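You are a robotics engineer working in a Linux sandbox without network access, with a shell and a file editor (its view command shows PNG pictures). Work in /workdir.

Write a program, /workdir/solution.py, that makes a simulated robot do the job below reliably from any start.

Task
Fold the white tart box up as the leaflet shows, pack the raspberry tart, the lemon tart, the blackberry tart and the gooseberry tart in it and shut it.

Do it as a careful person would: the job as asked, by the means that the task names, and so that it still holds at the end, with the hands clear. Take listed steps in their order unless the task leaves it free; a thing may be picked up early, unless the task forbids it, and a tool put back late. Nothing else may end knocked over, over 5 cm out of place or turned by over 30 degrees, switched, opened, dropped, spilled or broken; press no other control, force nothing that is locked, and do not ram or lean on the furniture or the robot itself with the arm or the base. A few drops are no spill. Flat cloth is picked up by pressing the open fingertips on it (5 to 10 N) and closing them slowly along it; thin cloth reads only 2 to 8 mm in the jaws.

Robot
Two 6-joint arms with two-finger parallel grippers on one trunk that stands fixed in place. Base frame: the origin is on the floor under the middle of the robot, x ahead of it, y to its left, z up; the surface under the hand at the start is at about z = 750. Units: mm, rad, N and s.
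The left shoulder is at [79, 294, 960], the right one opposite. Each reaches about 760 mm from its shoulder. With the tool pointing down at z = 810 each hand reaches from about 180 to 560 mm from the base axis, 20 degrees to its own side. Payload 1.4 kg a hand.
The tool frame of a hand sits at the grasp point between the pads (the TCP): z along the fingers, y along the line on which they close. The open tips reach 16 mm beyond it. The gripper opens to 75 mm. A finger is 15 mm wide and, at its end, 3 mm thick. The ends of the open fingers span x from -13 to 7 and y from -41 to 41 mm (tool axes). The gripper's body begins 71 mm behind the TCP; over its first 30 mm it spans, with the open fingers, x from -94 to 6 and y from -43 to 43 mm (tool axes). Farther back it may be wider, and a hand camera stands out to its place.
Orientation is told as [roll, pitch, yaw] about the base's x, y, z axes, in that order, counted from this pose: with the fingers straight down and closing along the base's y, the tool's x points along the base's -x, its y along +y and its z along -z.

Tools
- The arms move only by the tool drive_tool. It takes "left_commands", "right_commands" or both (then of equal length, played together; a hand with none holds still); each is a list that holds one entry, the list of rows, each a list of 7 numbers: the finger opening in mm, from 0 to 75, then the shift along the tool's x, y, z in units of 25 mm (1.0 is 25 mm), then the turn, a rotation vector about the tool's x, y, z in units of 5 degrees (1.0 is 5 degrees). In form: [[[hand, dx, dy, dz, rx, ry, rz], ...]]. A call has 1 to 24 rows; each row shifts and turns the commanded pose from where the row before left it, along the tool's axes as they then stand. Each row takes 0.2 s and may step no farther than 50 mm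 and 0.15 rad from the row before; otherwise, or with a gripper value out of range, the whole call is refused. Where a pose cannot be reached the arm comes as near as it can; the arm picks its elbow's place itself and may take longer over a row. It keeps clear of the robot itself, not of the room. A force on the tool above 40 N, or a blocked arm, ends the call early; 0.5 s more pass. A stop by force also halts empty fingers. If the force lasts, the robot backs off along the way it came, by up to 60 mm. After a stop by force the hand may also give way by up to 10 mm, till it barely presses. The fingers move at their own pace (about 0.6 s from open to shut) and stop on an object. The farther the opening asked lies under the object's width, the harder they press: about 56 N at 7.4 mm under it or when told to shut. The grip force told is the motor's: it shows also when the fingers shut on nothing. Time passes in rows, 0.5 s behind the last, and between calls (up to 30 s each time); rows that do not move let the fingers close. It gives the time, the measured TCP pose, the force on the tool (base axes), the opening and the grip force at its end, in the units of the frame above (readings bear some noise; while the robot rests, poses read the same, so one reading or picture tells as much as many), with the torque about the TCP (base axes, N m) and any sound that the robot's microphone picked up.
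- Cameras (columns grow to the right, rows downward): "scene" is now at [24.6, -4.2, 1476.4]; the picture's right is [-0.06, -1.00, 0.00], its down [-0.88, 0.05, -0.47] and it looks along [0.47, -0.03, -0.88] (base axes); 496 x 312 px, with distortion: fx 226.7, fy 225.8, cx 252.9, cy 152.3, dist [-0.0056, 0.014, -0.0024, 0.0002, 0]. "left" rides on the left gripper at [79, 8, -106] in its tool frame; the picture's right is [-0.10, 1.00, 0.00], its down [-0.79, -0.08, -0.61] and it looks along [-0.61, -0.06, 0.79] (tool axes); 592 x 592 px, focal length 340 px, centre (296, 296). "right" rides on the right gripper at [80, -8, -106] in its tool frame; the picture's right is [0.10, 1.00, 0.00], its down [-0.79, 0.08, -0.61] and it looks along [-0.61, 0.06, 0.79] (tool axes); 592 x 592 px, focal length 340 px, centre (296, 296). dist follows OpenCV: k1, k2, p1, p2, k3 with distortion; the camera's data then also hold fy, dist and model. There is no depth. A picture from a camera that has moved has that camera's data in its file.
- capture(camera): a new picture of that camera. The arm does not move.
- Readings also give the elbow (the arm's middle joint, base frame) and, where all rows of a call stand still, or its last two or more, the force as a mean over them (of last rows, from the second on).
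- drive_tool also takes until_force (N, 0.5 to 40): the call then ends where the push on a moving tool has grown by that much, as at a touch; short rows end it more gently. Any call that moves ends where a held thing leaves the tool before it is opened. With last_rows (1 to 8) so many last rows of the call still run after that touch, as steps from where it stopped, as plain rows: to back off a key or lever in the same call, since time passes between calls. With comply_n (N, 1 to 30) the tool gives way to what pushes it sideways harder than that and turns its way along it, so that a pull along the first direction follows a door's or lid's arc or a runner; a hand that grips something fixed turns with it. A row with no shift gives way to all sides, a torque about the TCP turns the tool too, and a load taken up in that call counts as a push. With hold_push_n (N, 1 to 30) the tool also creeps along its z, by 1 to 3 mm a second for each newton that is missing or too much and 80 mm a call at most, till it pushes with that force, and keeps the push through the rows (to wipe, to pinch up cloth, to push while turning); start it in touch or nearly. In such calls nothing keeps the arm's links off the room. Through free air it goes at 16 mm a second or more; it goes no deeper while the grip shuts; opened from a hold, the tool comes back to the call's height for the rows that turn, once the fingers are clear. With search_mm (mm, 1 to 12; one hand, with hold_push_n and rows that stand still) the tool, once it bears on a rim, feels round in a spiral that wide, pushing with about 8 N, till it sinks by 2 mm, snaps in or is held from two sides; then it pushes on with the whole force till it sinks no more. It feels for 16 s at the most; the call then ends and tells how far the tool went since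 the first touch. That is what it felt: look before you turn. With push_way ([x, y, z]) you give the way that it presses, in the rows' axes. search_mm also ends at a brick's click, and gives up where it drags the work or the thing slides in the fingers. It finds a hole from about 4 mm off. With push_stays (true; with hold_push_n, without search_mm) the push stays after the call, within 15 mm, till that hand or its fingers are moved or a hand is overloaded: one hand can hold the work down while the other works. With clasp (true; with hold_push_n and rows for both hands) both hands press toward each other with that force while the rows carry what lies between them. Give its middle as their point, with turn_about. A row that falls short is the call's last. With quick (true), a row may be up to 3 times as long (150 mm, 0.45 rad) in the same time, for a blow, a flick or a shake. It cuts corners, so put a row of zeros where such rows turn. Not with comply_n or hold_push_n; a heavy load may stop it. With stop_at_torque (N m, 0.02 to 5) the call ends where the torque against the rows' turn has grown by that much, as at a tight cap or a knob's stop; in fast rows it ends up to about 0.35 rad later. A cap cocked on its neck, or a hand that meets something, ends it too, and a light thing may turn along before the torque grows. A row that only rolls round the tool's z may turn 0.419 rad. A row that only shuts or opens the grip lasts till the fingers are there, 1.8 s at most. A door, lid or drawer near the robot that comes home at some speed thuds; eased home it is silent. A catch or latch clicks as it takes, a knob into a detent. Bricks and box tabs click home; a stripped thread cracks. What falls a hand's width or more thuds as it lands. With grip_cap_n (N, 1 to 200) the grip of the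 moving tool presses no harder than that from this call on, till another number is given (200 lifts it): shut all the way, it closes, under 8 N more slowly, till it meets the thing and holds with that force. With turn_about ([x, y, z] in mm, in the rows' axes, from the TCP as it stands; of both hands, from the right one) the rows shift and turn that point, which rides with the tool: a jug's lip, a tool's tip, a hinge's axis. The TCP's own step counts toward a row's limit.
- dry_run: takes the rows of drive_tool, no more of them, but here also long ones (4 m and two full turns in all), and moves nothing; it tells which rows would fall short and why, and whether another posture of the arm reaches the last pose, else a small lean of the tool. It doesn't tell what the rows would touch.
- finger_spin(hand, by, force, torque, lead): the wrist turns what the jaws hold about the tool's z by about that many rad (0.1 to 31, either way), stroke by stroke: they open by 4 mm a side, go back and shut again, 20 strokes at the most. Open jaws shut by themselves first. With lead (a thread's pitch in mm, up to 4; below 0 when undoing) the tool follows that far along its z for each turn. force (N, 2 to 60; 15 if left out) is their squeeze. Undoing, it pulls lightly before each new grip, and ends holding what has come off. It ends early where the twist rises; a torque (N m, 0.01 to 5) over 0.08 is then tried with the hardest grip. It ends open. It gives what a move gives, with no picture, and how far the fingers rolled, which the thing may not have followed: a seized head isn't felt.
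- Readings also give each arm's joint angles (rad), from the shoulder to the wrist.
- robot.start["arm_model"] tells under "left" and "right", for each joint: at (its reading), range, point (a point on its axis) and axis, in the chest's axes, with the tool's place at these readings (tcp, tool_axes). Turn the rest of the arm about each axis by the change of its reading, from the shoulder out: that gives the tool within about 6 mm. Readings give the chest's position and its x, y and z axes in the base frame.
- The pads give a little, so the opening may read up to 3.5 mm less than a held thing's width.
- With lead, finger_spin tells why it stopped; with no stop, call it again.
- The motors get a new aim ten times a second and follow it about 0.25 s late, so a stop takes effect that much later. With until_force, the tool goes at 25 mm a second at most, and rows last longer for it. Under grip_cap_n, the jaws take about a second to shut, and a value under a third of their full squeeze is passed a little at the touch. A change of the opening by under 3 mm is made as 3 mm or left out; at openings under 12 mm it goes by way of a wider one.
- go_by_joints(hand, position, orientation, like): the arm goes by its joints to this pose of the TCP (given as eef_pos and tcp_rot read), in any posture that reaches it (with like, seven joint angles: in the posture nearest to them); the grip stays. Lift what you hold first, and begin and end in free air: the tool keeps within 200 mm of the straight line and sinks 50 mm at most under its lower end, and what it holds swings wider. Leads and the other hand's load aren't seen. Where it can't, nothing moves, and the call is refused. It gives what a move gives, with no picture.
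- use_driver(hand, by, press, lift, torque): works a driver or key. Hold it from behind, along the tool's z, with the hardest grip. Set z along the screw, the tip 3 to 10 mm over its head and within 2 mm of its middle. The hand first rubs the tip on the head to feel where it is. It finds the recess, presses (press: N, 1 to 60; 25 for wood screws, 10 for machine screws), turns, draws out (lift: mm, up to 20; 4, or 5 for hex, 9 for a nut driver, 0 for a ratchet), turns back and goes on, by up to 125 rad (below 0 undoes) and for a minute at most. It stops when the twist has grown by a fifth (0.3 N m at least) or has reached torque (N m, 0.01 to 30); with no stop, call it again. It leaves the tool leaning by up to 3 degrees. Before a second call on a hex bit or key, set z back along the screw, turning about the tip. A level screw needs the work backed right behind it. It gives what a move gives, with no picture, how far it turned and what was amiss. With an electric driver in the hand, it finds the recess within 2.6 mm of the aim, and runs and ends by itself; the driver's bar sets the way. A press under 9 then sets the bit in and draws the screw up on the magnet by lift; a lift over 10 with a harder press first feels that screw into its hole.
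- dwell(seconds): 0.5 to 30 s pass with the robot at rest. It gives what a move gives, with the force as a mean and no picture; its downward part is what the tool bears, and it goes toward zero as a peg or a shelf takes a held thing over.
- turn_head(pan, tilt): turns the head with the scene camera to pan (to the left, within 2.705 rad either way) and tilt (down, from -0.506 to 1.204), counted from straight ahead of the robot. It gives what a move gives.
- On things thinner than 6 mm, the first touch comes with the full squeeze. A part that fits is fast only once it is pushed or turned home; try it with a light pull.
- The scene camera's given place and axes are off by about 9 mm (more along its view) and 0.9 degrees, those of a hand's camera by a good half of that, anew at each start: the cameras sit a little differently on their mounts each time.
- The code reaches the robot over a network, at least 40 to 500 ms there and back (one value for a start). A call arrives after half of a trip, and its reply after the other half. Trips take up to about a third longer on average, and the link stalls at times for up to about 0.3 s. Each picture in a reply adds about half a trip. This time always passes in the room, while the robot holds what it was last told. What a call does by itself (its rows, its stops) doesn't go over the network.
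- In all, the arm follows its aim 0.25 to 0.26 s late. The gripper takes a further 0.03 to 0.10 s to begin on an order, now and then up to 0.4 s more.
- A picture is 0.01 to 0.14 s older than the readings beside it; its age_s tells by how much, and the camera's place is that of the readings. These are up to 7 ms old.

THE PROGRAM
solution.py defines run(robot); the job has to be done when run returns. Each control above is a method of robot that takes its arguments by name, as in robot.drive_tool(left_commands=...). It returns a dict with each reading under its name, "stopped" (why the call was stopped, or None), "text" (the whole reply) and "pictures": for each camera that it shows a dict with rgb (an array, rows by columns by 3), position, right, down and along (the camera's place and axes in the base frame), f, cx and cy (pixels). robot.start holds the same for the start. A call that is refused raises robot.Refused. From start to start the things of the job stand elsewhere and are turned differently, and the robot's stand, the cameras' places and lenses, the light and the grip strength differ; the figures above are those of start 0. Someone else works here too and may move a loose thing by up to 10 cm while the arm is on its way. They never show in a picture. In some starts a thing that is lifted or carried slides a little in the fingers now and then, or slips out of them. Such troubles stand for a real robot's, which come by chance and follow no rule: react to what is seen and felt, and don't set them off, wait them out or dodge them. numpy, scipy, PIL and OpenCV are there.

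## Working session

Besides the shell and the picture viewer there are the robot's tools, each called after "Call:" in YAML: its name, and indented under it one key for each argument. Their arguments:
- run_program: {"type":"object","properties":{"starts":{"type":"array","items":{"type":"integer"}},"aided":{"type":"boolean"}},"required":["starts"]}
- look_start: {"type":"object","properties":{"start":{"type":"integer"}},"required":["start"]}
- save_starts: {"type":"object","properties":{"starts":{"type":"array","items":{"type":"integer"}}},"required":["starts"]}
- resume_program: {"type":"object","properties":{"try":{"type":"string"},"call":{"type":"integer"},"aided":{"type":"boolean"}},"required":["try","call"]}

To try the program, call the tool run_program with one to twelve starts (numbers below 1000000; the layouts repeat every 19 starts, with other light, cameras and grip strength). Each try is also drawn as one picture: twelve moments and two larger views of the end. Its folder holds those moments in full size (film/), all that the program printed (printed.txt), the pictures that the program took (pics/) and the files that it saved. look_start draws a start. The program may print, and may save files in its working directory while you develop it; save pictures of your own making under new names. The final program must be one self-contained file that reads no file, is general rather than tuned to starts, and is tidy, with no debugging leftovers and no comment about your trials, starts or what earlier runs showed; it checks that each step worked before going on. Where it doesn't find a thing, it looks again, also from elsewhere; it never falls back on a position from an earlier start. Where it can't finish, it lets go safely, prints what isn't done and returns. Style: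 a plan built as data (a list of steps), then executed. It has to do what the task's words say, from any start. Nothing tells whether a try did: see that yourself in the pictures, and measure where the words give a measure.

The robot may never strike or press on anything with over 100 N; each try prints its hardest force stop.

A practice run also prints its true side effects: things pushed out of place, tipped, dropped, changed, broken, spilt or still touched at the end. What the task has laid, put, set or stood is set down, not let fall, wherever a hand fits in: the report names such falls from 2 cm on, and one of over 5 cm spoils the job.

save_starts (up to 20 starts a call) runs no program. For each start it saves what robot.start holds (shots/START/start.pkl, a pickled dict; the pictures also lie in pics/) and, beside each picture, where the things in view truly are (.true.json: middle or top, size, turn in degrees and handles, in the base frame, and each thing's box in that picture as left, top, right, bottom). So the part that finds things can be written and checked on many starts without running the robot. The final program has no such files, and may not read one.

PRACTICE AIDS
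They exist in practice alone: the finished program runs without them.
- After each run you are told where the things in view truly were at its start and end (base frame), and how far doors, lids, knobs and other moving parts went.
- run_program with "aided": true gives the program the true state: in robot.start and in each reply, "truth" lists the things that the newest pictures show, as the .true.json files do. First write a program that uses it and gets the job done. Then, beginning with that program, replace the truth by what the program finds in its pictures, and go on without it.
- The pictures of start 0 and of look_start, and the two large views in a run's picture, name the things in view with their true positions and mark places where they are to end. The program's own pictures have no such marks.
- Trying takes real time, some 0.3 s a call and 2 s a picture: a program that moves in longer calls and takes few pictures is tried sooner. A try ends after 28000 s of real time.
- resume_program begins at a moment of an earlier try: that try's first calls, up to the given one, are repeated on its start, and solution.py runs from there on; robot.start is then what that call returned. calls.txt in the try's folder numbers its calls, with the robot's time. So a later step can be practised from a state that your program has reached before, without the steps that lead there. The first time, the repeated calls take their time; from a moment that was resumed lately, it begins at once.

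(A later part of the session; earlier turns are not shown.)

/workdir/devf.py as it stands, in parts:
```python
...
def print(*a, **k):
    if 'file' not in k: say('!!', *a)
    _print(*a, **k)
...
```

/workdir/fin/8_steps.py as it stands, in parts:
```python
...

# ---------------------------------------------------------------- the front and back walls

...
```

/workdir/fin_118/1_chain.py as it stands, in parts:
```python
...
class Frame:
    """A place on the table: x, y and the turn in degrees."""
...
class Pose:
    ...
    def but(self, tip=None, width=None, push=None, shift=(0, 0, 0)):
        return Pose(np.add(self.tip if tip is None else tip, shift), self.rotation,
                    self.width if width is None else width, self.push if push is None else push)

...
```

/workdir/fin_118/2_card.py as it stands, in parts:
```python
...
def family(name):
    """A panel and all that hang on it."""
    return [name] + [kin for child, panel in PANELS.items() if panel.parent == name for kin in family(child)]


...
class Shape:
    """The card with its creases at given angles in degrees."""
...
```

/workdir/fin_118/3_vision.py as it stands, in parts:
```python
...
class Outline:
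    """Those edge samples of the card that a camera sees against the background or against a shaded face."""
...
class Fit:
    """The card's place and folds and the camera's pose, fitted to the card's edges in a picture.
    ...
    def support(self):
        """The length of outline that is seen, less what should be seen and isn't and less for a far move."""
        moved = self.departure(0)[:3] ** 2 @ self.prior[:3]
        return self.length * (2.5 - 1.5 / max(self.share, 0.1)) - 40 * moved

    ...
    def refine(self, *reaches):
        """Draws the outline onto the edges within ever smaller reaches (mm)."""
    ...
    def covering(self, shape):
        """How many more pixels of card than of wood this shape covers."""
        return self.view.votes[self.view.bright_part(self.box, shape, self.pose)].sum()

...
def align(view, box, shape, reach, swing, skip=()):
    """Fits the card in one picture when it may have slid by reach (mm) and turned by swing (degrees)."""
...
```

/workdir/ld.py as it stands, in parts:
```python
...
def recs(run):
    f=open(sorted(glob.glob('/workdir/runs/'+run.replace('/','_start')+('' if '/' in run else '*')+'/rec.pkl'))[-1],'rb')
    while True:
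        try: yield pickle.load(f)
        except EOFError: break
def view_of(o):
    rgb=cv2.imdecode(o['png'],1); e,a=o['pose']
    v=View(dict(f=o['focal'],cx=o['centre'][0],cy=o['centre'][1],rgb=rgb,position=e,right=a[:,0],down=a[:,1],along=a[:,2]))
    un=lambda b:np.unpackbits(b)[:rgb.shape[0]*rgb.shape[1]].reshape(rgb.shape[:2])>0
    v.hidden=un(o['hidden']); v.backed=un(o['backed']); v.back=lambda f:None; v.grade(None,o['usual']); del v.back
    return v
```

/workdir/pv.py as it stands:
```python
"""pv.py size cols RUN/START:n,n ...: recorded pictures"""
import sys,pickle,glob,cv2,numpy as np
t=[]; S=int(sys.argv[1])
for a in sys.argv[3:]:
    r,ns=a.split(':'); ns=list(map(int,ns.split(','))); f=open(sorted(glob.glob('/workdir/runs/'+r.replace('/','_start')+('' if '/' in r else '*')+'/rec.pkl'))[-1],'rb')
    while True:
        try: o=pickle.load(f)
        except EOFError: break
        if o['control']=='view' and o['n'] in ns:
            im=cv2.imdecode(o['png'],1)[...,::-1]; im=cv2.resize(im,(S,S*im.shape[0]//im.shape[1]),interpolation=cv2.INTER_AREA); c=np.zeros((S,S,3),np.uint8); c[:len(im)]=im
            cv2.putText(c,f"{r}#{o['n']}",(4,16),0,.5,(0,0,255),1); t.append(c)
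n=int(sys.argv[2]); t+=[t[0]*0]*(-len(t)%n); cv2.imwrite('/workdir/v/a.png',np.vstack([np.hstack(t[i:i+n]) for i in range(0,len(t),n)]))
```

```bash
cd /workdir; cat > t_h.py <<'E'
from ld import *
run=sys.argv[1]; N=[int(x) for x in sys.argv[2].split(',')]; name=sys.argv[3]
R=list(recs(run))
for n in N:
    o=[r for r in R if r['n']==n and r['control']=='view'][0]; a=[r for r in R if r['n']==n and r['control']=='locate'][0]['args']
    v=view_of(o); box=Frame(*o['box']); shape=Shape(o['angles'])
    if o['camera']=='scene': v.spread=np.repeat([0.004,1.5],3)
    print(n,a,shape[name])
    loose={name:8.0,'back wall':8.0,'lid':5.0}
    rough=align(v,box,shape,a[0],a[1],family(name))
    for ang in range(0,75,12):
        f=Fit(v,box,shape.but({name:ang}),[a[0],a[0],a[1]],loose); f.box,f.pose=rough.box,rough.pose; f.refine(7,5,3,2,2)
        ol=Outline(v,f.pose,f.box,f.shape)
        print('  ',ang,'->',round(f.shape[name]),round(f.shape['back wall']),round(f.shape['lid']),'sup',round(f.support()),'len',f.length,'share',round(f.share,2),'sd',np.sqrt(f.covariance[3,3]).round(1),'own',(ol.owners==name).sum(),(ol.sure&(ol.owners==name)).sum(),'cov',round(f.covering(f.shape)))
E
python3 t_h.py 118/44 464,466 flap
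```

```text
464 (140, 35, {'flap': (0, 72)}) -1.1785676128148004
   0 -> 0 29 3 sup 1368 len 1692.0 share 0.89 sd 8.0 own 0 0 cov 5732
   12 -> 12 29 3 sup 1368 len 1692.0 share 0.89 sd 8.0 own 0 0 cov 5732
   24 -> 24 29 3 sup 1368 len 1692.0 share 0.89 sd 8.0 own 0 0 cov 5732
   36 -> 36 29 3 sup 1368 len 1692.0 share 0.89 sd 8.0 own 0 0 cov 5732
   48 -> 48 29 3 sup 1380 len 1704.0 share 0.89 sd 8.0 own 1 1 cov 5737
   60 -> 60 29 3 sup 1362 len 1704.0 share 0.88 sd 8.0 own 4 4 cov 5734
   72 -> 72 29 3 sup 1328 len 1688.0 share 0.88 sd 8.0 own 6 5 cov 5741
466 (20, 6, {'flap': (0, 72)}) 59.83548773249633
   0 -> 0 31 4 sup 669 len 956.0 share 0.84 sd 2.8 own 17 1 cov 69648
   12 -> 12 30 5 sup 686 len 972.0 share 0.84 sd 6.4 own 21 2 cov 69505
   24 -> 23 30 5 sup 696 len 988.0 share 0.84 sd 7.3 own 24 3 cov 69370
   36 -> 36 30 5 sup 666 len 964.0 share 0.84 sd 8.0 own 28 3 cov 69330
   48 -> 49 30 5 sup 534 len 964.0 share 0.78 sd 4.9 own 32 25 cov 66998
   60 -> 57 30 4 sup 706 len 992.0 share 0.85 sd 5.6 own 69 0 cov 61989
   72 -> 74 30 4 sup 625 len 896.0 share 0.84 sd 4.3 own 75 0 cov 54124
```

```bash
cd /workdir; ./S 118/56 18 | ./C | cut -c1-130 | head -40; grep -n "gooseberry" runs/118_start56/printed.txt | head; echo; ./S 118/56 17 | ./C | cut -c1-130 | head -30
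```

```text
== 18 pack the gooseberry tart #538 t1502 B[347,-138,-1] BW33 FL57 FWg89 NW89
 #539 l g[-110,539,180] e[-3,-3,-1] w74.8 G0 F[3,0,1] B[347,-138,-1] BW33 FL57 FWg89 LID-2 NW89
= #540 scene r140 share0.86 len1652 moved[23,2,-2] err[21,2,-1] cam[0,0,0] FWg=99/89
* find_tarts r[-1,-3] l[0,-3] b[4,2] g[0,1] sheet[283,96,74] 
 #541 r g[-80,46,242] e[-2,0,-2] w75.0 G0 F[-3,-4,-4] B[347,-138,-1] BW33 FL57 FWg89 LID-2 NW89
= #542 hand r45 share0.91 len1000 moved[-14,-2,2] err[7,0,1] cam[0,0,2] FWg=99/89
* best_route right comfort4 cost1 at[-36,34,12] 
 #543 r g[-21,269,94] e[0,-1,-1] w75.0 G0 F[-6,-8,-1] B[347,-138,-1] BW33 FL57 FWg89 LID-2 NW89
* spot_tarts g[-18,266]/[-17,266,13] 
 #545 r g[-20,268,62] e[0,-1,-2] w75.0 G0 F[0,1,1] B[347,-138,-1] BW33 FL57 FWg89 LID-2 NW89
* spot_tarts g[-14,266]/[-17,266,13] 
 #547 r g[-16,268,36] e[0,-1,-3] w75.0 G0 F[-7,-8,1] B[347,-138,-1] BW33 FL57 FWg89 LID-2 NW89
 #548 r g[-16,268,12] e[1,-1,-2] w75.0 G0 F[-1,0,3] B[347,-138,-1] BW33 FL57 FWg89 LID-2 NW89
 #549 r g[-16,268,12] e[0,1,-3] w66.1 G0 F[-6,-9,2] B[347,-138,-1] BW33 FL57 FWg89 LID-2 NW89
 #550 r g[-16,268,12] e[0,1,-3] w47.5 G2 F[4,6,3] B[347,-138,-1] BW33 FL57 FWg89 LID-2 NW89
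 #551 r g[-16,268,46] e[0,0,-3] w47.5 G1 F[2,2,-3] B[347,-138,-1] BW33 FL57 FWg89 LID-2 NW89
!#552 stopped in row 23 (right hand): the held thing left the tool; the commanded pose is now the measured one
 #553 r g[-37,38,75] e[0,0,0] w42.4 G0 F[1,0,0] B[347,-138,-1] BW33 FL57 FWg89 LID-2 NW89
 #554 dwell B[347,-138,-1] BW33 FL57 FWg89 LID-2 NW89
!! pack the gooseberry tart: stopped in row 23 (right hand): the held thing left the tool; the commanded pose is now the measured 
 #555 r g[-37,38,75] e[0,0,0] w59.4 G0 F[0,0,0] B[347,-138,-1] BW33 FL57 FWg89 LID-2 NW89
 #556 r g[-37,37,145] e[1,0,-1] w59.4 G0 F[1,0,-3] B[347,-138,-1] BW33 FL57 FWg89 LID-2 NW89
 #557 r g[-124,-262,180] e[-1,-1,0] w74.5 G0 F[4,0,0] B[347,-138,-1] BW33 FL57 FWg89 LID-2 NW89
= #558 scene r140 share0.92 len1772 moved[-8,3,0] err[-1,3,1] cam[0,0,0] FWg=99/89
 #559 r g[-80,46,242] e[1,-2,0] w74.5 G0 F[-2,-3,-2] B[347,-138,-1] BW33 FL57 FWg89 LID-2 NW89
= #560 hand r20 share0.93 len1096 moved[6,-4,0] err[4,0,1] cam[0,0,1] FWg=99/89
 #561 r g[-121,-262,180] e[0,3,1] w74.5 G0 F[4,-1,0] B[347,-138,-1] BW33 FL57 FWg89 LID-2 NW89
= #562 scene r140 share0.90 len1748 moved[-6,4,0] err[-1,3,0] cam[0,0,0] FWg=99/89
* find_tarts r[-1,-3] l[0,-3] b[4,2] g[-1,3] sheet[277,98,74] 
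 #563 r g[-80,46,242] e[0,-1,0] w74.5 G0 F[-3,-3,-3] B[347,-138,-1] BW33 FL57 FWg89 LID-2 NW89
= #564 hand r45 share0.95 len1088 moved[7,-4,0] err[6,-1,1] cam[0,0,1] FWg=99/89
* best_route left comfort-10 cost15 at[-35,33,11] 
 #565 r g[-121,-262,180] e[2,2,0] w74.5 G0 F[3,0,1] B[347,-138,-1] BW33 FL57 FWg89 LID-2 NW89
 #567 l g[-42,60,93] e[1,-1,1] w74.8 G0 F[0,0,2] B[347,-138,-1] BW33 FL57 FWg89 LID-2 NW89
* spot_tarts r[20,-34]/[28,-40,12] l[-45,-29]/[-38,-36,12] b[28,37]/[34,33,12] g[-39,61]/[-34,55,12] 
 #569 l g[-41,61,61] e[0,0,1] w74.8 G0 F[0,0,2] B[347,-138,-1] BW33 FL57 FWg89 LID-2 NW89
* spot_tarts r[21,-35]/[28,-40,12] l[-46,-29]/[-38,-36,12] b[26,37]/[34,33,12] g[-40,60]/[-34,55,12] 
 #571 l g[-42,60,35] e[1,0,0] w74.8 G0 F[-1,0,2] B[347,-138,-1] BW33 FL57 FWg89 LID-2 NW89
 #572 l g[-42,60,11] e[0,0,1] w74.8 G0 F[0,0,2] B[347,-138,-1] BW33 FL57 FWg89 LID-2 NW89
 #573 l g[-42,60,11] e[0,1,0] w67.8 G0 F[-4,5,2] B[347,-140,-1] BW33 FL57 FWg89 LID-2 NW89
1:pack the gooseberry tart: stopped in row 23 (right hand): the held thing left the tool; the commanded pose is now the measured one
2:pack the gooseberry tart: the gooseberry tart is not in its place

== 17 pack the blackberry tart #514 t1447 B[344,-141,0] BW33 FL57 FWg89 NW89
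 #515 r g[-118,-261,180] e[-3,-2,-3] w75.0 G0 F[1,1,1] B[344,-141,0] BW33 FL57 FWg89 NW89
= #516 scene r140 share0.85 len1644 moved[-3,-2,1] err[0,1,1] cam[0,0,0] FWg=99/89
* find_tarts r[0,0] l[2,1] b[0,2] g[0,1] sheet[283,94,74] 
 #517 r g[-104,-60,113] e[-5,0,-4] w75.0 G0 F[0,0,2] B[344,-141,0] BW33 FL57 FWg89 NW89
= #518 hand r45 share0.94 len740 moved[1,-2,0] err[2,0,1] cam[0,0,-1] FWg=99/89
* best_route left comfort4 cost7 at[32,29,12] 
 #519 r g[-121,-256,180] e[-4,-1,-1] w75.0 G0 F[-1,2,-1] B[344,-141,0] BW33 FL57 FWg89 NW89
 #520 l g[-89,299,94] e[-4,-3,0] w75.0 G0 F[0,0,2] B[344,-141,0] BW33 FL57 FWg89 NW89
* spot_tarts b[-90,298]/[-92,292,13] g[-15,279]/[-9,269,13] 
 #522 l g[-92,301,62] e[-4,-2,-1] w75.0 G0 F[-2,1,1] B[344,-141,0] BW33 FL57 FWg89 NW89
* spot_tarts b[-88,297]/[-92,292,13] 
 #524 l g[-90,300,36] e[-3,-2,0] w75.0 G0 F[-2,1,2] B[344,-141,0] BW33 FL57 FWg89 NW89
 #525 l g[-90,300,36] e[0,-2,0] w75.0 G0 F[-4,2,1] B[344,-141,0] BW33 FL57 FWg89 NW89
 #526 l g[-90,300,12] e[-1,-1,0] w75.0 G0 F[0,0,3] B[344,-141,0] BW33 FL57 FWg89 NW89
 #527 l g[-90,300,12] e[0,0,0] w68.0 G0 F[-2,0,2] B[344,-141,0] BW33 FL57 FWg89 NW89
 #528 l g[-90,300,12] e[-1,0,-1] w44.7 G3 F[1,-1,0] B[344,-141,0] BW33 FL57 FWg89 NW89
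 #529 l g[-90,300,46] e[1,-1,-1] w44.7 G3 F[0,-1,-2] B[344,-141,0] BW33 FL57 FWg89 NW89
 #531 l g[32,29,78] e[1,0,2] w44.7 G3 F[-7,7,-1] B[344,-141,0] BW33 FL57 FWg89 NW89
= #532 hand r15 share0.99 len324 moved[-1,3,-1] err[1,3,0] cam[0,0,4] FWg=99/89
 #533 l g[32,29,42] e[0,-1,2] w44.7 G4 F[-1,1,2] B[344,-141,0] BW33 FL57 FWg89 NW89
 #534 l g[32,29,20] e[0,0,2] w44.7 G3 F[-1,1,2] B[344,-141,0] BW33 FL57 FWg89 NW89
 #535 l g[32,29,12] e[1,-2,5] w44.7 G3 F[-2,1,7] B[344,-141,0] BW33 FL57 FWg89 NW89
 #536 l g[32,29,12] e[1,-4,5] w61.5 G0 F[3,-4,9] B[347,-138,-1] BW33 FL57 FWg89 NW89
 #537 l g[32,29,94] e[-1,0,-1] w61.7 G0 F[0,0,-3] B[347,-138,-1] BW33 FL57 FWg89 NW89
* spot_tarts r[33,-37]/[28,-40,12] l[-34,-34]/[-38,-36,12] b[42,34]/[34,33,12] 
```

```bash
cd /workdir; for s in runs/11[1568]_start*; do echo -n "$(basename $s): "; awk '/^== 1[5-8] /{p=1} /^== 19/{p=0} p' $s/log.txt | grep -E "^ #[0-9]+ [lr] g\[[-0-9]+,[-0-9]+,(1[0-5]|4[4-9]|7[0-9])\].* w4[0-9]" | awk '{printf "%s%s ", $5,$6}' ; echo; done | cut -c1-260; grep -l "left the tool" runs/1[01]*/log.txt; python3 - <<'E'
from ld import *
for r in recs('118/56'):
    if r['n'] in (550,551,552) and 'r' in r: print(r['r']['text'][:900]); print([t for t in r['r'].get('truth',[]) if 'goose' in t['name']])
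E
```

```text
111_start0: w45.2G4 w45.2G3 w45.2G4 w45.2G4 w46.5G4 w46.5G3 w46.5G4 w46.5G3 w48.1G2 w48.1G2 w48.1G2 w48.1G2 
111_start1: 
111_start2: 
111_start5: w46.4G2 w46.4G2 w46.4G2 w46.4G2 w46.7G2 w46.7G2 w46.7G2 w47.7G2 w47.6G1 w47.6G2 w47.6G1 
115_start10: w48.2G2 w48.2G2 w48.2G2 w48.2G2 w47.7G2 w47.7G2 w47.7G2 w47.7G3 w44.9G5 w44.9G5 w44.9G4 w44.9G5 
115_start15: 
115_start16: w48.0G2 w48.0G2 w48.0G2 w48.1G2 w47.5G2 w47.5G2 w47.5G2 w47.5G2 w46.5G3 w46.5G2 w46.5G2 w46.5G3 
115_start17: w46.2G2 w46.2G2 w46.2G3 w46.2G3 w46.6G2 w46.6G2 w46.6G2 w46.6G2 w47.4G2 w47.4G2 w47.4G1 w47.4G2 
115_start3: w47.6G2 w47.6G2 w47.6G2 w47.6G2 w44.4G4 w44.4G4 w44.4G4 w44.4G5 w47.6G2 w47.6G2 w47.6G1 w47.6G3 
115_start7: 
116_start15: w47.5G2 w47.5G2 w47.5G2 w47.5G2 w46.7G3 w46.7G2 w46.7G2 w48.2G2 w48.2G2 w48.2G2 w48.2G2 w47.1G2 w47.1G2 w47.1G2 w47.1G2 
116_start20: w47.7G2 w45.8G3 w45.8G2 w45.8G3 w45.8G3 w45.8G3 w45.8G3 w48.1G1 w48.1G1 w48.1G2 w48.1G2 w46.6G3 w46.6G3 w46.6G2 w46.6G2 
116_start21: w47.5G2 w47.5G2 w47.5G2 w47.5G2 w48.2G2 w48.2G2 w48.2G2 w48.2G2 w46.4G3 w46.4G2 w46.4G2 w46.4G3 w46.4G3 w46.4G3 w46.4G3 w46.4G3 w46.4G2 w46.4G3 w46.4G2 w46.4G2 w46.4G2 w46.4G2 w46.4G2 
116_start30: w47.5G2 w47.5G2 w47.5G2 w47.5G2 w47.5G2 w47.6G2 w47.6G2 w47.6G2 w47.6G2 w45.9G3 w45.9G3 w45.9G4 w45.9G3 w44.3G4 w44.3G5 w44.3G5 
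116_start31: w47.7G2 w47.7G2 w47.7G2 w47.7G3 w46.6G3 w46.6G3 w46.6G3 w46.6G3 w46.6G3 w46.6G3 w46.6G3 w46.6G3 w46.6G3 w46.6G3 w46.6G3 w46.6G3 
116_start32: w47.7G3 w47.7G2 w47.7G2 w47.7G2 w46.5G3 w46.5G2 w46.5G3 w46.5G2 w47.7G2 w47.7G2 w47.7G2 w47.7G2 w46.5G3 w46.5G4 w46.5G3 w46.5G2 
118_start40: 
118_start44: w46.5G3 w46.5G3 w46.5G3 w46.5G3 w46.8G3 w46.8G2 w46.8G2 w46.8G2 w46.5G3 w46.5G2 w46.5G3 w46.5G3 w46.4G3 w46.4G3 w46.4G3 w46.4G3 
118_start45: w44.4G4 w44.4G3 w44.4G3 w44.4G3 w43.0G5 w43.0G5 w43.0G5 w43.0G5 w46.3G2 w46.3G2 w46.3G2 w46.3G2 w44.0G3 w44.0G4 w44.0G4 w44.0G4 
118_start46: w47.4G2 w47.4G2 w43.8G4 w43.8G4 w43.8G5 w43.8G5 w43.8G4 w43.9G5 w46.4G2 w46.4G3 w46.4G3 w46.4G3 w47.4G2 w47.4G2 w47.4G2 w47.4G2 
118_start48: w47.0G2 w47.0G2 w47.0G2 w47.0G2 w47.0G2 w47.7G2 w47.7G2 w47.7G2 w47.7G2 w48.2G2 w48.2G2 w48.2G2 w48.2G2 w47.7G2 w47.7G2 w47.7G2 w47.7G2 
118_start50: w45.6G3 w45.6G3 w45.6G3 w45.6G3 w46.2G3 w46.2G3 w46.2G3 w46.2G3 w45.6G4 w45.6G4 w45.6G4 w45.6G4 w47.6G3 w47.6G2 w47.6G2 w47.6G2 
118_start52: w47.8G3 w47.8G2 w47.8G2 w47.6G1 w47.6G2 w47.6G2 w47.6G2 w47.6G2 w45.7G3 w45.7G4 w45.7G4 w45.6G4 w45.7G4 w45.7G4 w45.7G4 w45.7G4 w48.2G2 w48.2G2 w48.2G2 w48.1G2 
118_start53: 
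118_start55: w43.7G5 w43.7G4 w43.7G5 w43.7G5 w46.6G2 w46.6G2 w46.6G2 w46.6G2 w46.6G3 w46.6G2 w46.6G2 w46.6G2 w48.1G1 w48.1G1 w48.1G2 w48.1G2 
118_start56: w47.2G2 w47.2G2 w47.2G2 w47.2G2 w43.5G4 w43.3G5 w43.3G4 w43.3G4 w44.7G3 w44.7G3 w44.7G3 w44.7G3 w47.5G2 w47.5G1 w42.4G0 w41.4G0 w41.4G0 w41.2G0 w43.5G5 w43.5G4 w43.5G4 w43.5G4 
runs/102_start14/log.txt
runs/111_start5/log.txt
runs/114_start18/log.txt
runs/114_start4/log.txt
runs/114_start6/log.txt
runs/114_start8/log.txt
runs/115_start10/log.txt
runs/115_start15/log.txt
runs/115_start3/log.txt
runs/116_start15/log.txt
runs/116_start21/log.txt
runs/116_start30/log.txt
runs/116_start32/log.txt
runs/118_start44/log.txt
runs/118_start45/log.txt
runs/118_start46/log.txt
runs/118_start48/log.txt
runs/118_start55/log.txt
runs/118_start56/log.txt
t: 1531.9
left_eef_pos: [232.5, 398.8, 946.5]
left_tcp_rot: [-0.037, -0.005, -0.063]
left_contact_force: [0.7, -0.5, 0.4]
left_mean force: [0.74, -0.07, -0.12]
left_ft_torque: [0.03, -0.02, 0.09]
left_width: 74.8
left_gripper_force: 0.1
left_joint angles: [-0.442, -0.115, 0.0, 2.065, 1.204, 1.536, -0.504]
left_elbow: [50.9, 295.9, 1221.9]
right_eef_pos: [338.5, 129.2, 773.1]
right_tcp_rot: [-0.002, -0.019, -0.813]
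right_contact_force: [3.9, 5.9, 2.9]
right_mean force: [2.64, 3.19, 3.32]
right_ft_torque: [-0.13, 0.06, -0.02]
right_width: 47.5
right_gripper_force: 1.7
right_joint angles: [0.916, 1.131, 0.0, 0.913, 1.103, 1.59, 1.73]
right_elbow: [218.0, -94.8, 1072.0]
right joints allow a turn about the tool's z of: [0.175, -0.698]
chest position: [0.0, 0.2, 960.0]
chest axes: [[1.0, 0.0, 0.0], [0.0, 1.0, 0.0], [0.0, 0.0, 1.0]]
head pan, tilt: [-0.101, 1.1]
[{'name': 'gooseberry tart', 'centre': [336.0, 129.0, 764.0], 'size': [53.0, 53.0, 19.0], 'yaw': -15.0, 'tilt': 0, 'foot_top_z': [754.0, 773.0]}]
t: 1533.6
left_eef_pos: [232.5, 398.8, 946.5]
left_tcp_rot: [-0.037, -0.005, -0.063]
left_contact_force: [0.7, -0.1, -0.9]
left_ft_torque: [0.06, -0.01, 0.05]
left_width: 74.8
left_gripper_force: 0.0
left_joint angles: [-0.442, -0.115, 0.0, 2.065, 1.204, 1.536, -0.504]
left_elbow: [50.9, 295.9, 1221.9]
right_eef_pos: [337.9, 128.0, 806.5]
right_tcp_rot: [-0.009, -0.028, -0.81]
right_contact_force: [2.4, 2.3, -2.9]
right_ft_torque: [0.01, 0.02, 0.0]
right_width: 47.5
right_gripper_force: 1.1
right_joint angles: [0.918, 1.094, 0.0, 0.846, 1.213, 1.597, 1.728]
right_elbow: [215.0, -97.9, 1081.1]
right joints allow a turn about the tool's z of: [0.175, -0.524]
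chest position: [0.0, 0.2, 960.0]
chest axes: [[1.0, 0.0, 0.0], [0.0, 1.0, 0.0], [0.0, 0.0, 1.0]]
head pan, tilt: [-0.101, 1.1]
[{'name': 'gooseberry tart', 'centre': [336.0, 127.0, 796.0], 'size': [53.0, 53.0, 19.0], 'yaw': -15.0, 'tilt': 1, 'foot_top_z': [786.0, 805.0]}]
t: 1539.5
left_eef_pos: [232.5, 399.0, 946.5]
left_tcp_rot: [-0.037, -0.005, -0.061]
left_contact_force: [0.4, 0.2, 0.0]
left_ft_torque: [-0.02, -0.02, -0.01]
left_width: 74.8
left_gripper_force: 0.2
left_joint angles: [-0.442, -0.115, 0.0, 2.065, 1.203, 1.538, -0.504]
left_elbow: [50.9, 295.9, 1221.9]
right_eef_pos: [317.1, -103.3, 837.8]
right_tcp_rot: [-0.024, -0.022, -0.815]
right_contact_force: [0.0, 0.9, -1.1]
right_ft_torque: [0.02, 0.03, 0.01]
right_width: 42.4
right_gripper_force: 0.1
right_joint angles: [0.534, 0.377, 0.0, 1.958, 0.826, 1.599, 1.351]
right_elbow: [161.0, -239.9, 1205.0]
right joints allow a turn about the tool's z of: [0.698, -3.665]
chest position: [0.0, 0.2, 960.0]
chest axes: [[1.0, 0.0, 0.0], [0.0, 1.0, 0.0], [0.0, 0.0, 1.0]]
head pan, tilt: [-0.101, 1.1]
stopped in row 23 (right hand): the held thing left the tool; the commanded pose is now the measured on
[{'name': 'gooseberry tart', 'centre': [314.0, -82.0, 762.0], 'size': [53.0, 53.0, 19.0], 'yaw': -4.0, 'tilt': 0, 'foot_top_z': [753.0, 772.0]}]
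```

```bash
cd /workdir; ls runs/118_start56 | head -20; python3 pv.py 400 3 118/56:546,567,570 && echo ok
```

```text
calls.txt
ck_00_0.pkl
ck_01_4.pkl
ck_02_35.pkl
ck_03_104.pkl
ck_04_153.pkl
ck_05_230.pkl
ck_06_246.pkl
ck_07_288.pkl
ck_08_304.pkl
ck_09_325.pkl
ck_10_347.pkl
ck_11_358.pkl
ck_12_422.pkl
ck_13_459.pkl
ck_14_470.pkl
ck_15_472.pkl
ck_16_493.pkl
ck_17_514.pkl
ck_18_538.pkl
ok
```

View /workdir/v/a.png

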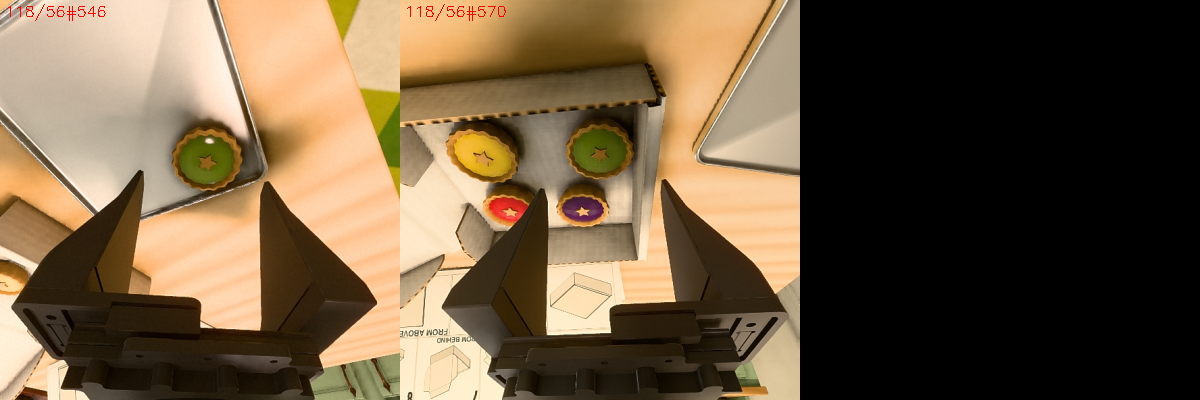

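```bash
cd /workdir; grep -B2 -A3 "left the tool" runs/111_start5/log.txt runs/11[56]_start*/log.txt runs/118_start4*/log.txt runs/118_start55/log.txt | grep -A1 -B1 "left the tool" | cut -c6-125 | grep -v "^$" | awk 'NR%1==0' | grep -v "stopped in row" | cut -c1-90 | head -50
```

```text
111_start5/log.txt- #223 l g[0,80,52] e[2,0,1] w49.9 G0 F[-3,5,1] B[400,-175,-9] FBe88 FFe
111_start5/log.txt- #225 r g[0,-45,3] e[-2,1,1] w0.0 G43 F[4,-1,15] B[400,-175,-9] FBe88 F
115_start10/log.txt- #249 l g[0,80,52] e[4,1,2] w50.1 G1 F[-3,6,0] B[371,-189,-11] FBe89 F
115_start10/log.txt- #251 r g[0,-45,3] e[-2,1,1] w0.0 G44 F[-5,-2,16] B[371,-189,-11] FBe8
115_start15/log.txt- #276 l g[0,80,52] e[1,1,1] w50.4 G0 F[-3,4,0] B[377,-201,-17] FBe88 F
115_start15/log.txt- #278 r g[0,-45,3] e[-1,-2,2] w0.0 G41 F[1,-2,17] B[377,-201,-17] FBe8
115_start15/log.txt- #388 r g[-74,-240,3] e[-4,0,0] w74.6 G0 F[-2,6,23] B[377,-163,-1]z800
115_start15/log.txt- #392 r g[-46,-240,5] e[-36,0,13] w20.4 G18 F[-1,1,29] B[380,-159,2]z7
115_start3/log.txt- #230 l g[0,80,52] e[0,0,3] w50.4 G0 F[-4,5,2] B[386,-176,-8] FBe88 FFe
115_start3/log.txt- #233 l g[0,78,17] e[1,-5,7] w30.1 G3 F[-4,4,8] B[386,-176,-8] FBe88 FF
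115_start3/log.txt- #460 l g[-48,312,12] e[-1,-1,-1] w67.4 G0 F[-4,0,1] B[399,-73,-15] BW3
115_start3/log.txt- #463 l g[-48,312,12] e[-2,-1,-1] w44.4 G4 F[2,1,0] B[399,-73,-15] BW32
116_start15/log.txt- #256 l g[0,80,52] e[0,-1,3] w50.1 G1 F[-5,6,2] B[392,-197,-9] FBe88 F
116_start15/log.txt- #258 r g[0,-45,3] e[-2,1,2] w0.0 G39 F[3,-1,15] B[392,-197,-9] FBe88 
116_start21/log.txt- #240 l g[0,80,52] e[-1,1,1] w50.0 G0 F[-1,5,-1] B[367,-179,-9] FBe90 
116_start21/log.txt- #242 r g[0,-45,3] e[0,4,2] w0.0 G38 F[2,0,19] B[367,-179,-9] FBe90 FF
116_start30/log.txt- #233 l g[0,80,52] e[0,0,0] w50.0 G0 F[-1,5,-2] B[339,-177,-2] FBe90 F
116_start30/log.txt- #235 r g[0,-45,3] e[-2,-2,2] w0.0 G44 F[-1,-2,18] B[339,-177,-2] FBe9
116_start32/log.txt- #275 l g[0,80,52] e[3,1,1] w50.0 G0 F[-2,4,1] B[390,-188,-10] FBe88 F
116_start32/log.txt- #277 r g[0,-45,3] e[-3,-2,0] w0.0 G45 F[-4,0,10] B[390,-188,-10] FBe8
118_start44/log.txt- #237 l g[0,80,52] e[2,3,-3] w50.4 G1 F[-3,15,7] B[341,-229,-3] FBe90 
118_start44/log.txt- #239 r g[0,-45,3] e[0,1,2] w0.0 G39 F[0,1,15] B[341,-230,-3] FBe90 FF
118_start45/log.txt- #253 l g[0,80,52] e[1,1,0] w50.3 G0 F[-5,7,3] B[392,-181,-9] FBe88 FF
118_start45/log.txt- #255 r g[0,-45,3] e[1,3,2] w0.0 G43 F[2,0,19] B[391,-181,-9] FBe88 FF
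118_start45/log.txt- #451 r g[-89,361,11] e[0,-1,1] w69.1 G0 F[2,7,3] B[417,-188,-9] BW36 
118_start45/log.txt- #454 r g[-89,361,11] e[0,2,2] w43.0 G5 F[2,5,3] B[417,-188,-9] BW36 F
118_start46/log.txt- #254 l g[0,80,52] e[2,0,2] w50.1 G1 F[-1,5,-1] B[386,-175,-10] FBe88 
118_start46/log.txt- #256 r g[0,-45,3] e[-2,-1,1] w0.0 G45 F[1,-2,17] B[386,-175,-10] FBe8
118_start48/log.txt- #265 l g[0,80,52] e[2,1,2] w49.8 G1 F[-4,5,0] B[374,-192,-11] FBe88 F
118_start48/log.txt- #267 r g[0,-45,3] e[-2,0,0] w0.0 G40 F[-4,-2,15] B[374,-192,-11] FBe8
118_start55/log.txt- #225 l g[0,80,52] e[0,2,-2] w50.3 G1 F[-3,7,2] B[405,-181,-3] FBe88 F
118_start55/log.txt- #227 r g[0,-45,3] e[-3,-1,0] w0.0 G40 F[-1,-1,15] B[405,-181,-3] FBe8
```

```bash
cd /workdir; for s in 45 50 52 55; do echo $s; ./S 118/$s 20 | ./C | grep -A6 -m1 "r g\[0,-97,40\]" | cut -c1-120; done; grep -E "^(==|!!)" runs/118_start44/log.txt | tail -22 | cut -c1-150
```

```text
45
 #556 r g[0,-97,40] e[-1,1,3] w49.8 G0 F[3,-4,-3] B[355,-184,7] BW90 FL54 LID68
 #558 l g[0,28,94] e[-4,8,-4] w62.6 G3 F[-2,16,1] B[358,-193,9] BW86 FL56 LID83
 #559 l g[0,43,56] e[2,-2,6] w62.5 G2 F[0,1,13] B[358,-193,9] BW87 FL-41 LID93
 #560 l g[0,54,55] e[3,-12,4] w73.0 G0 F[-2,8,2] B[356,-184,10] BW88 FL-10 LID91
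 #561 r g[0,-132,70] e[1,1,2] w49.8 G0 F[0,0,-3] B[356,-184,10] BW88 FL-10 LID91
 #562 l g[0,54,105] e[-1,-1,1] w73.0 G0 F[-3,10,-1] B[356,-184,10] BW86 FL-3 LID79 NW97
 #564 l g[-42,602,180] e[2,0,-1] w73.0 G0 F[3,1,1] B[356,-184,10] BW52 FL-2 LID56 NW97
50
 #575 r g[0,-97,40] e[6,3,-7] w50.3 G0 F[5,-3,-3] B[439,-126,-7] BW90 FL57 FWg93 LID65 NW89
 #577 l g[0,28,94] e[-3,8,-3] w62.6 G3 F[-5,14,4] B[439,-128,-7] BW85 FL111 FWg93 LID74 NW89
 #578 l g[0,43,56] e[-3,-1,0] w63.2 G5 F[5,3,4] B[439,-130,-8] BW87 FL110 FWg93 LID88 NW88
 #579 l g[0,53,55] e[2,-5,2] w74.8 G0 F[-5,7,2] B[445,-126,-8] BW87 FL88 FWg93 LID91 NW88
 #580 r g[0,-132,70] e[8,4,-5] w50.3 G0 F[1,0,-3] B[445,-126,-8] BW87 FL88 FWg93 LID91 NW88
 #581 l g[0,53,105] e[0,0,-1] w74.8 G0 F[0,-1,-2] B[445,-126,-8] BW87 FL88 FWg93 LID91 NW88
 #582 l g[-264,497,180] e[1,-1,1] w74.8 G0 F[2,0,1] B[445,-126,-8] BW87 FL88 FWg91 LID91 NW88
52
 #570 r g[0,-97,40] e[-3,3,2] w49.8 G0 F[3,-2,-2] B[381,-122,-2] BW90 FL54 LID65 NW89
 #572 l g[0,28,94] e[1,6,0] w62.6 G3 F[-5,15,6] B[382,-123,-3] BW84 FL116 LID71 NW89
 #573 l g[0,41,56] e[2,-2,1] w63.1 G6 F[3,7,7] B[383,-125,-4]z758 BW87 FL116 LID89 NW89
 #574 l g[0,51,55] e[3,-11,8] w73.6 G12 F[-2,7,11] B[383,-129,-4] BW87 FL99 LID85 NW89
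 #575 r g[0,-132,70] e[-2,4,1] w49.8 G0 F[0,1,-2] B[383,-129,-4] BW87 FL98 LID85 NW89
 #576 l g[0,51,105] e[2,-1,-1] w75.0 G0 F[-5,6,-1] B[383,-129,-4] BW87 FL91 LID84 NW89
! travel share left 0.69
55
 #509 r g[0,-97,40] e[0,-1,0] w50.3 G0 F[4,-1,-2] B[412,-127,-11] BW90 FL58 LID67
 #511 l g[0,28,94] e[-5,6,-5] w62.5 G2 F[-6,11,2] B[412,-130,-11] BW86 FL106 LID76
 #512 l g[0,41,56] e[-5,0,-4] w62.9 G4 F[4,2,4] B[411,-132,-11] BW87 FL105 LID90
 #513 l g[0,52,55] e[0,-21,9] w75.1 G0 F[-6,8,15] B[417,-133,-12]z764 BW87 FL103 LID91
 #514 r g[0,-132,70] e[0,-1,0] w50.3 G0 F[1,1,-3] B[417,-133,-12]z764 BW87 FL103 LID91
 #515 l g[0,52,105] e[-4,0,-6] w75.1 G0 F[1,-1,-4] B[415,-98,-14]z783 BW87 FL105 LID90
 #517 l g[-272,479,180] e[-2,0,-2] w75.1 G0 F[2,3,2] B[414,-98,-15] BW51 FL62 LID55
== 7 raise the back wall #256 t738 B[341,-231,-2] FBe90 FFe90 FS90 FW90 IW99 NBe88 NFe90 NS89 WT80
== 8 start the near wing #272 t791 B[436,-223,-27] BW35 FBe89 FFe90 FS90 FW90 IW99 NBe88 NFe90 NS92 WT80
== 9 bend the far wing #293 t878 B[415,-216,26] BW34 FBe89 FFe90 FS90 FW90 IW99 LID-2 NBe88 NFe90 NS92 NW68 WT80
== 10 bend the near wing #316 t954 B[534,-199,-86] BW33 FBe89 FFe90 FS92 FW90 FWg88 IW99 LID-2 NBe88 NFe90 NS92 NW68 WT80
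== 11 press the near wing in #327 t991 B[533,-236,-95] BW30 FBe88 FFe90 FS92 FW90 FWg88 IW99 LID3 NBe88 NFe90 NS92 NW86 WT80
== 12 press the far wing in #419 t1257 B[395,-183,-5] BW33 FBe88 FFe90 FS92 FW90 FWg88 IW99 LID3 NBe87 NFe90 NS91 NW86 WT80
== 13 fold the flap in #457 t1368 B[392,-171,-7] BW32 FBe88 FFe90 FS91 FW90 FWg88 IW99 LID2 NBe87 NFe90 NS91 NW86 WT80
!! fold the flap in: the box is not where it should be
== 14 set the box ready #466 t1391 B[392,-171,-7] BW32 FBe88 FFe90 FS91 FW90 FWg88 IW99 LID2 NBe87 NFe90 NS91 NW86 WT80
== 15 pack the raspberry tart #478 t1430 B[400,-233,-8] BW32 FBe88 FFe90 FS91 FW90 FWg88 IW99 LID2 NBe87 NFe90 NS91 NW86 WT80
== 16 pack the lemon tart #501 t1482 B[400,-233,-8] BW32 FBe88 FFe90 FS91 FW90 FWg88 IW99 LID3 NBe87 NFe90 NS91 NW86 WT80
== 17 pack the blackberry tart #522 t1532 B[400,-233,-8] BW32 FBe88 FFe90 FS91 FW90 FWg88 IW99 LID3 NBe87 NFe90 NS91 NW86 WT80
== 18 pack the gooseberry tart #545 t1583 B[400,-233,-8] BW32 FBe88 FFe90 FS91 FW90 FWg88 IW99 LID3 NBe87 NFe90 NS91 NW86 WT80
== 19 see that all four are in #567 t1633 B[401,-232,-8] BW32 FBe88 FFe90 FS91 FW90 FWg88 IW98 LID3 NBe87 NFe90 NS91 NW86 WT81
== 20 shut the lid #571 t1642 B[401,-232,-8] BW32 FBe88 FFe90 FS91 FW90 FWg88 IW98 LID3 NBe87 NFe90 NS91 NW86 WT81
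!! shut the lid: a wing has caught on the box
!! shut the lid: a wing has caught on the box
!! shut the lid: a wing has caught on the box
!! shut the lid: the left hand cannot reach far enough
!! shut the lid: the flap is not inside the front wall
!! Not done: shut the lid
== end #754 t2211 B[372,-227,-9] FBe90 FFe90 FS90 FW90 FWg88 IW98 LID26 NBe88 NFe90 NS89 NW83 WT81
```

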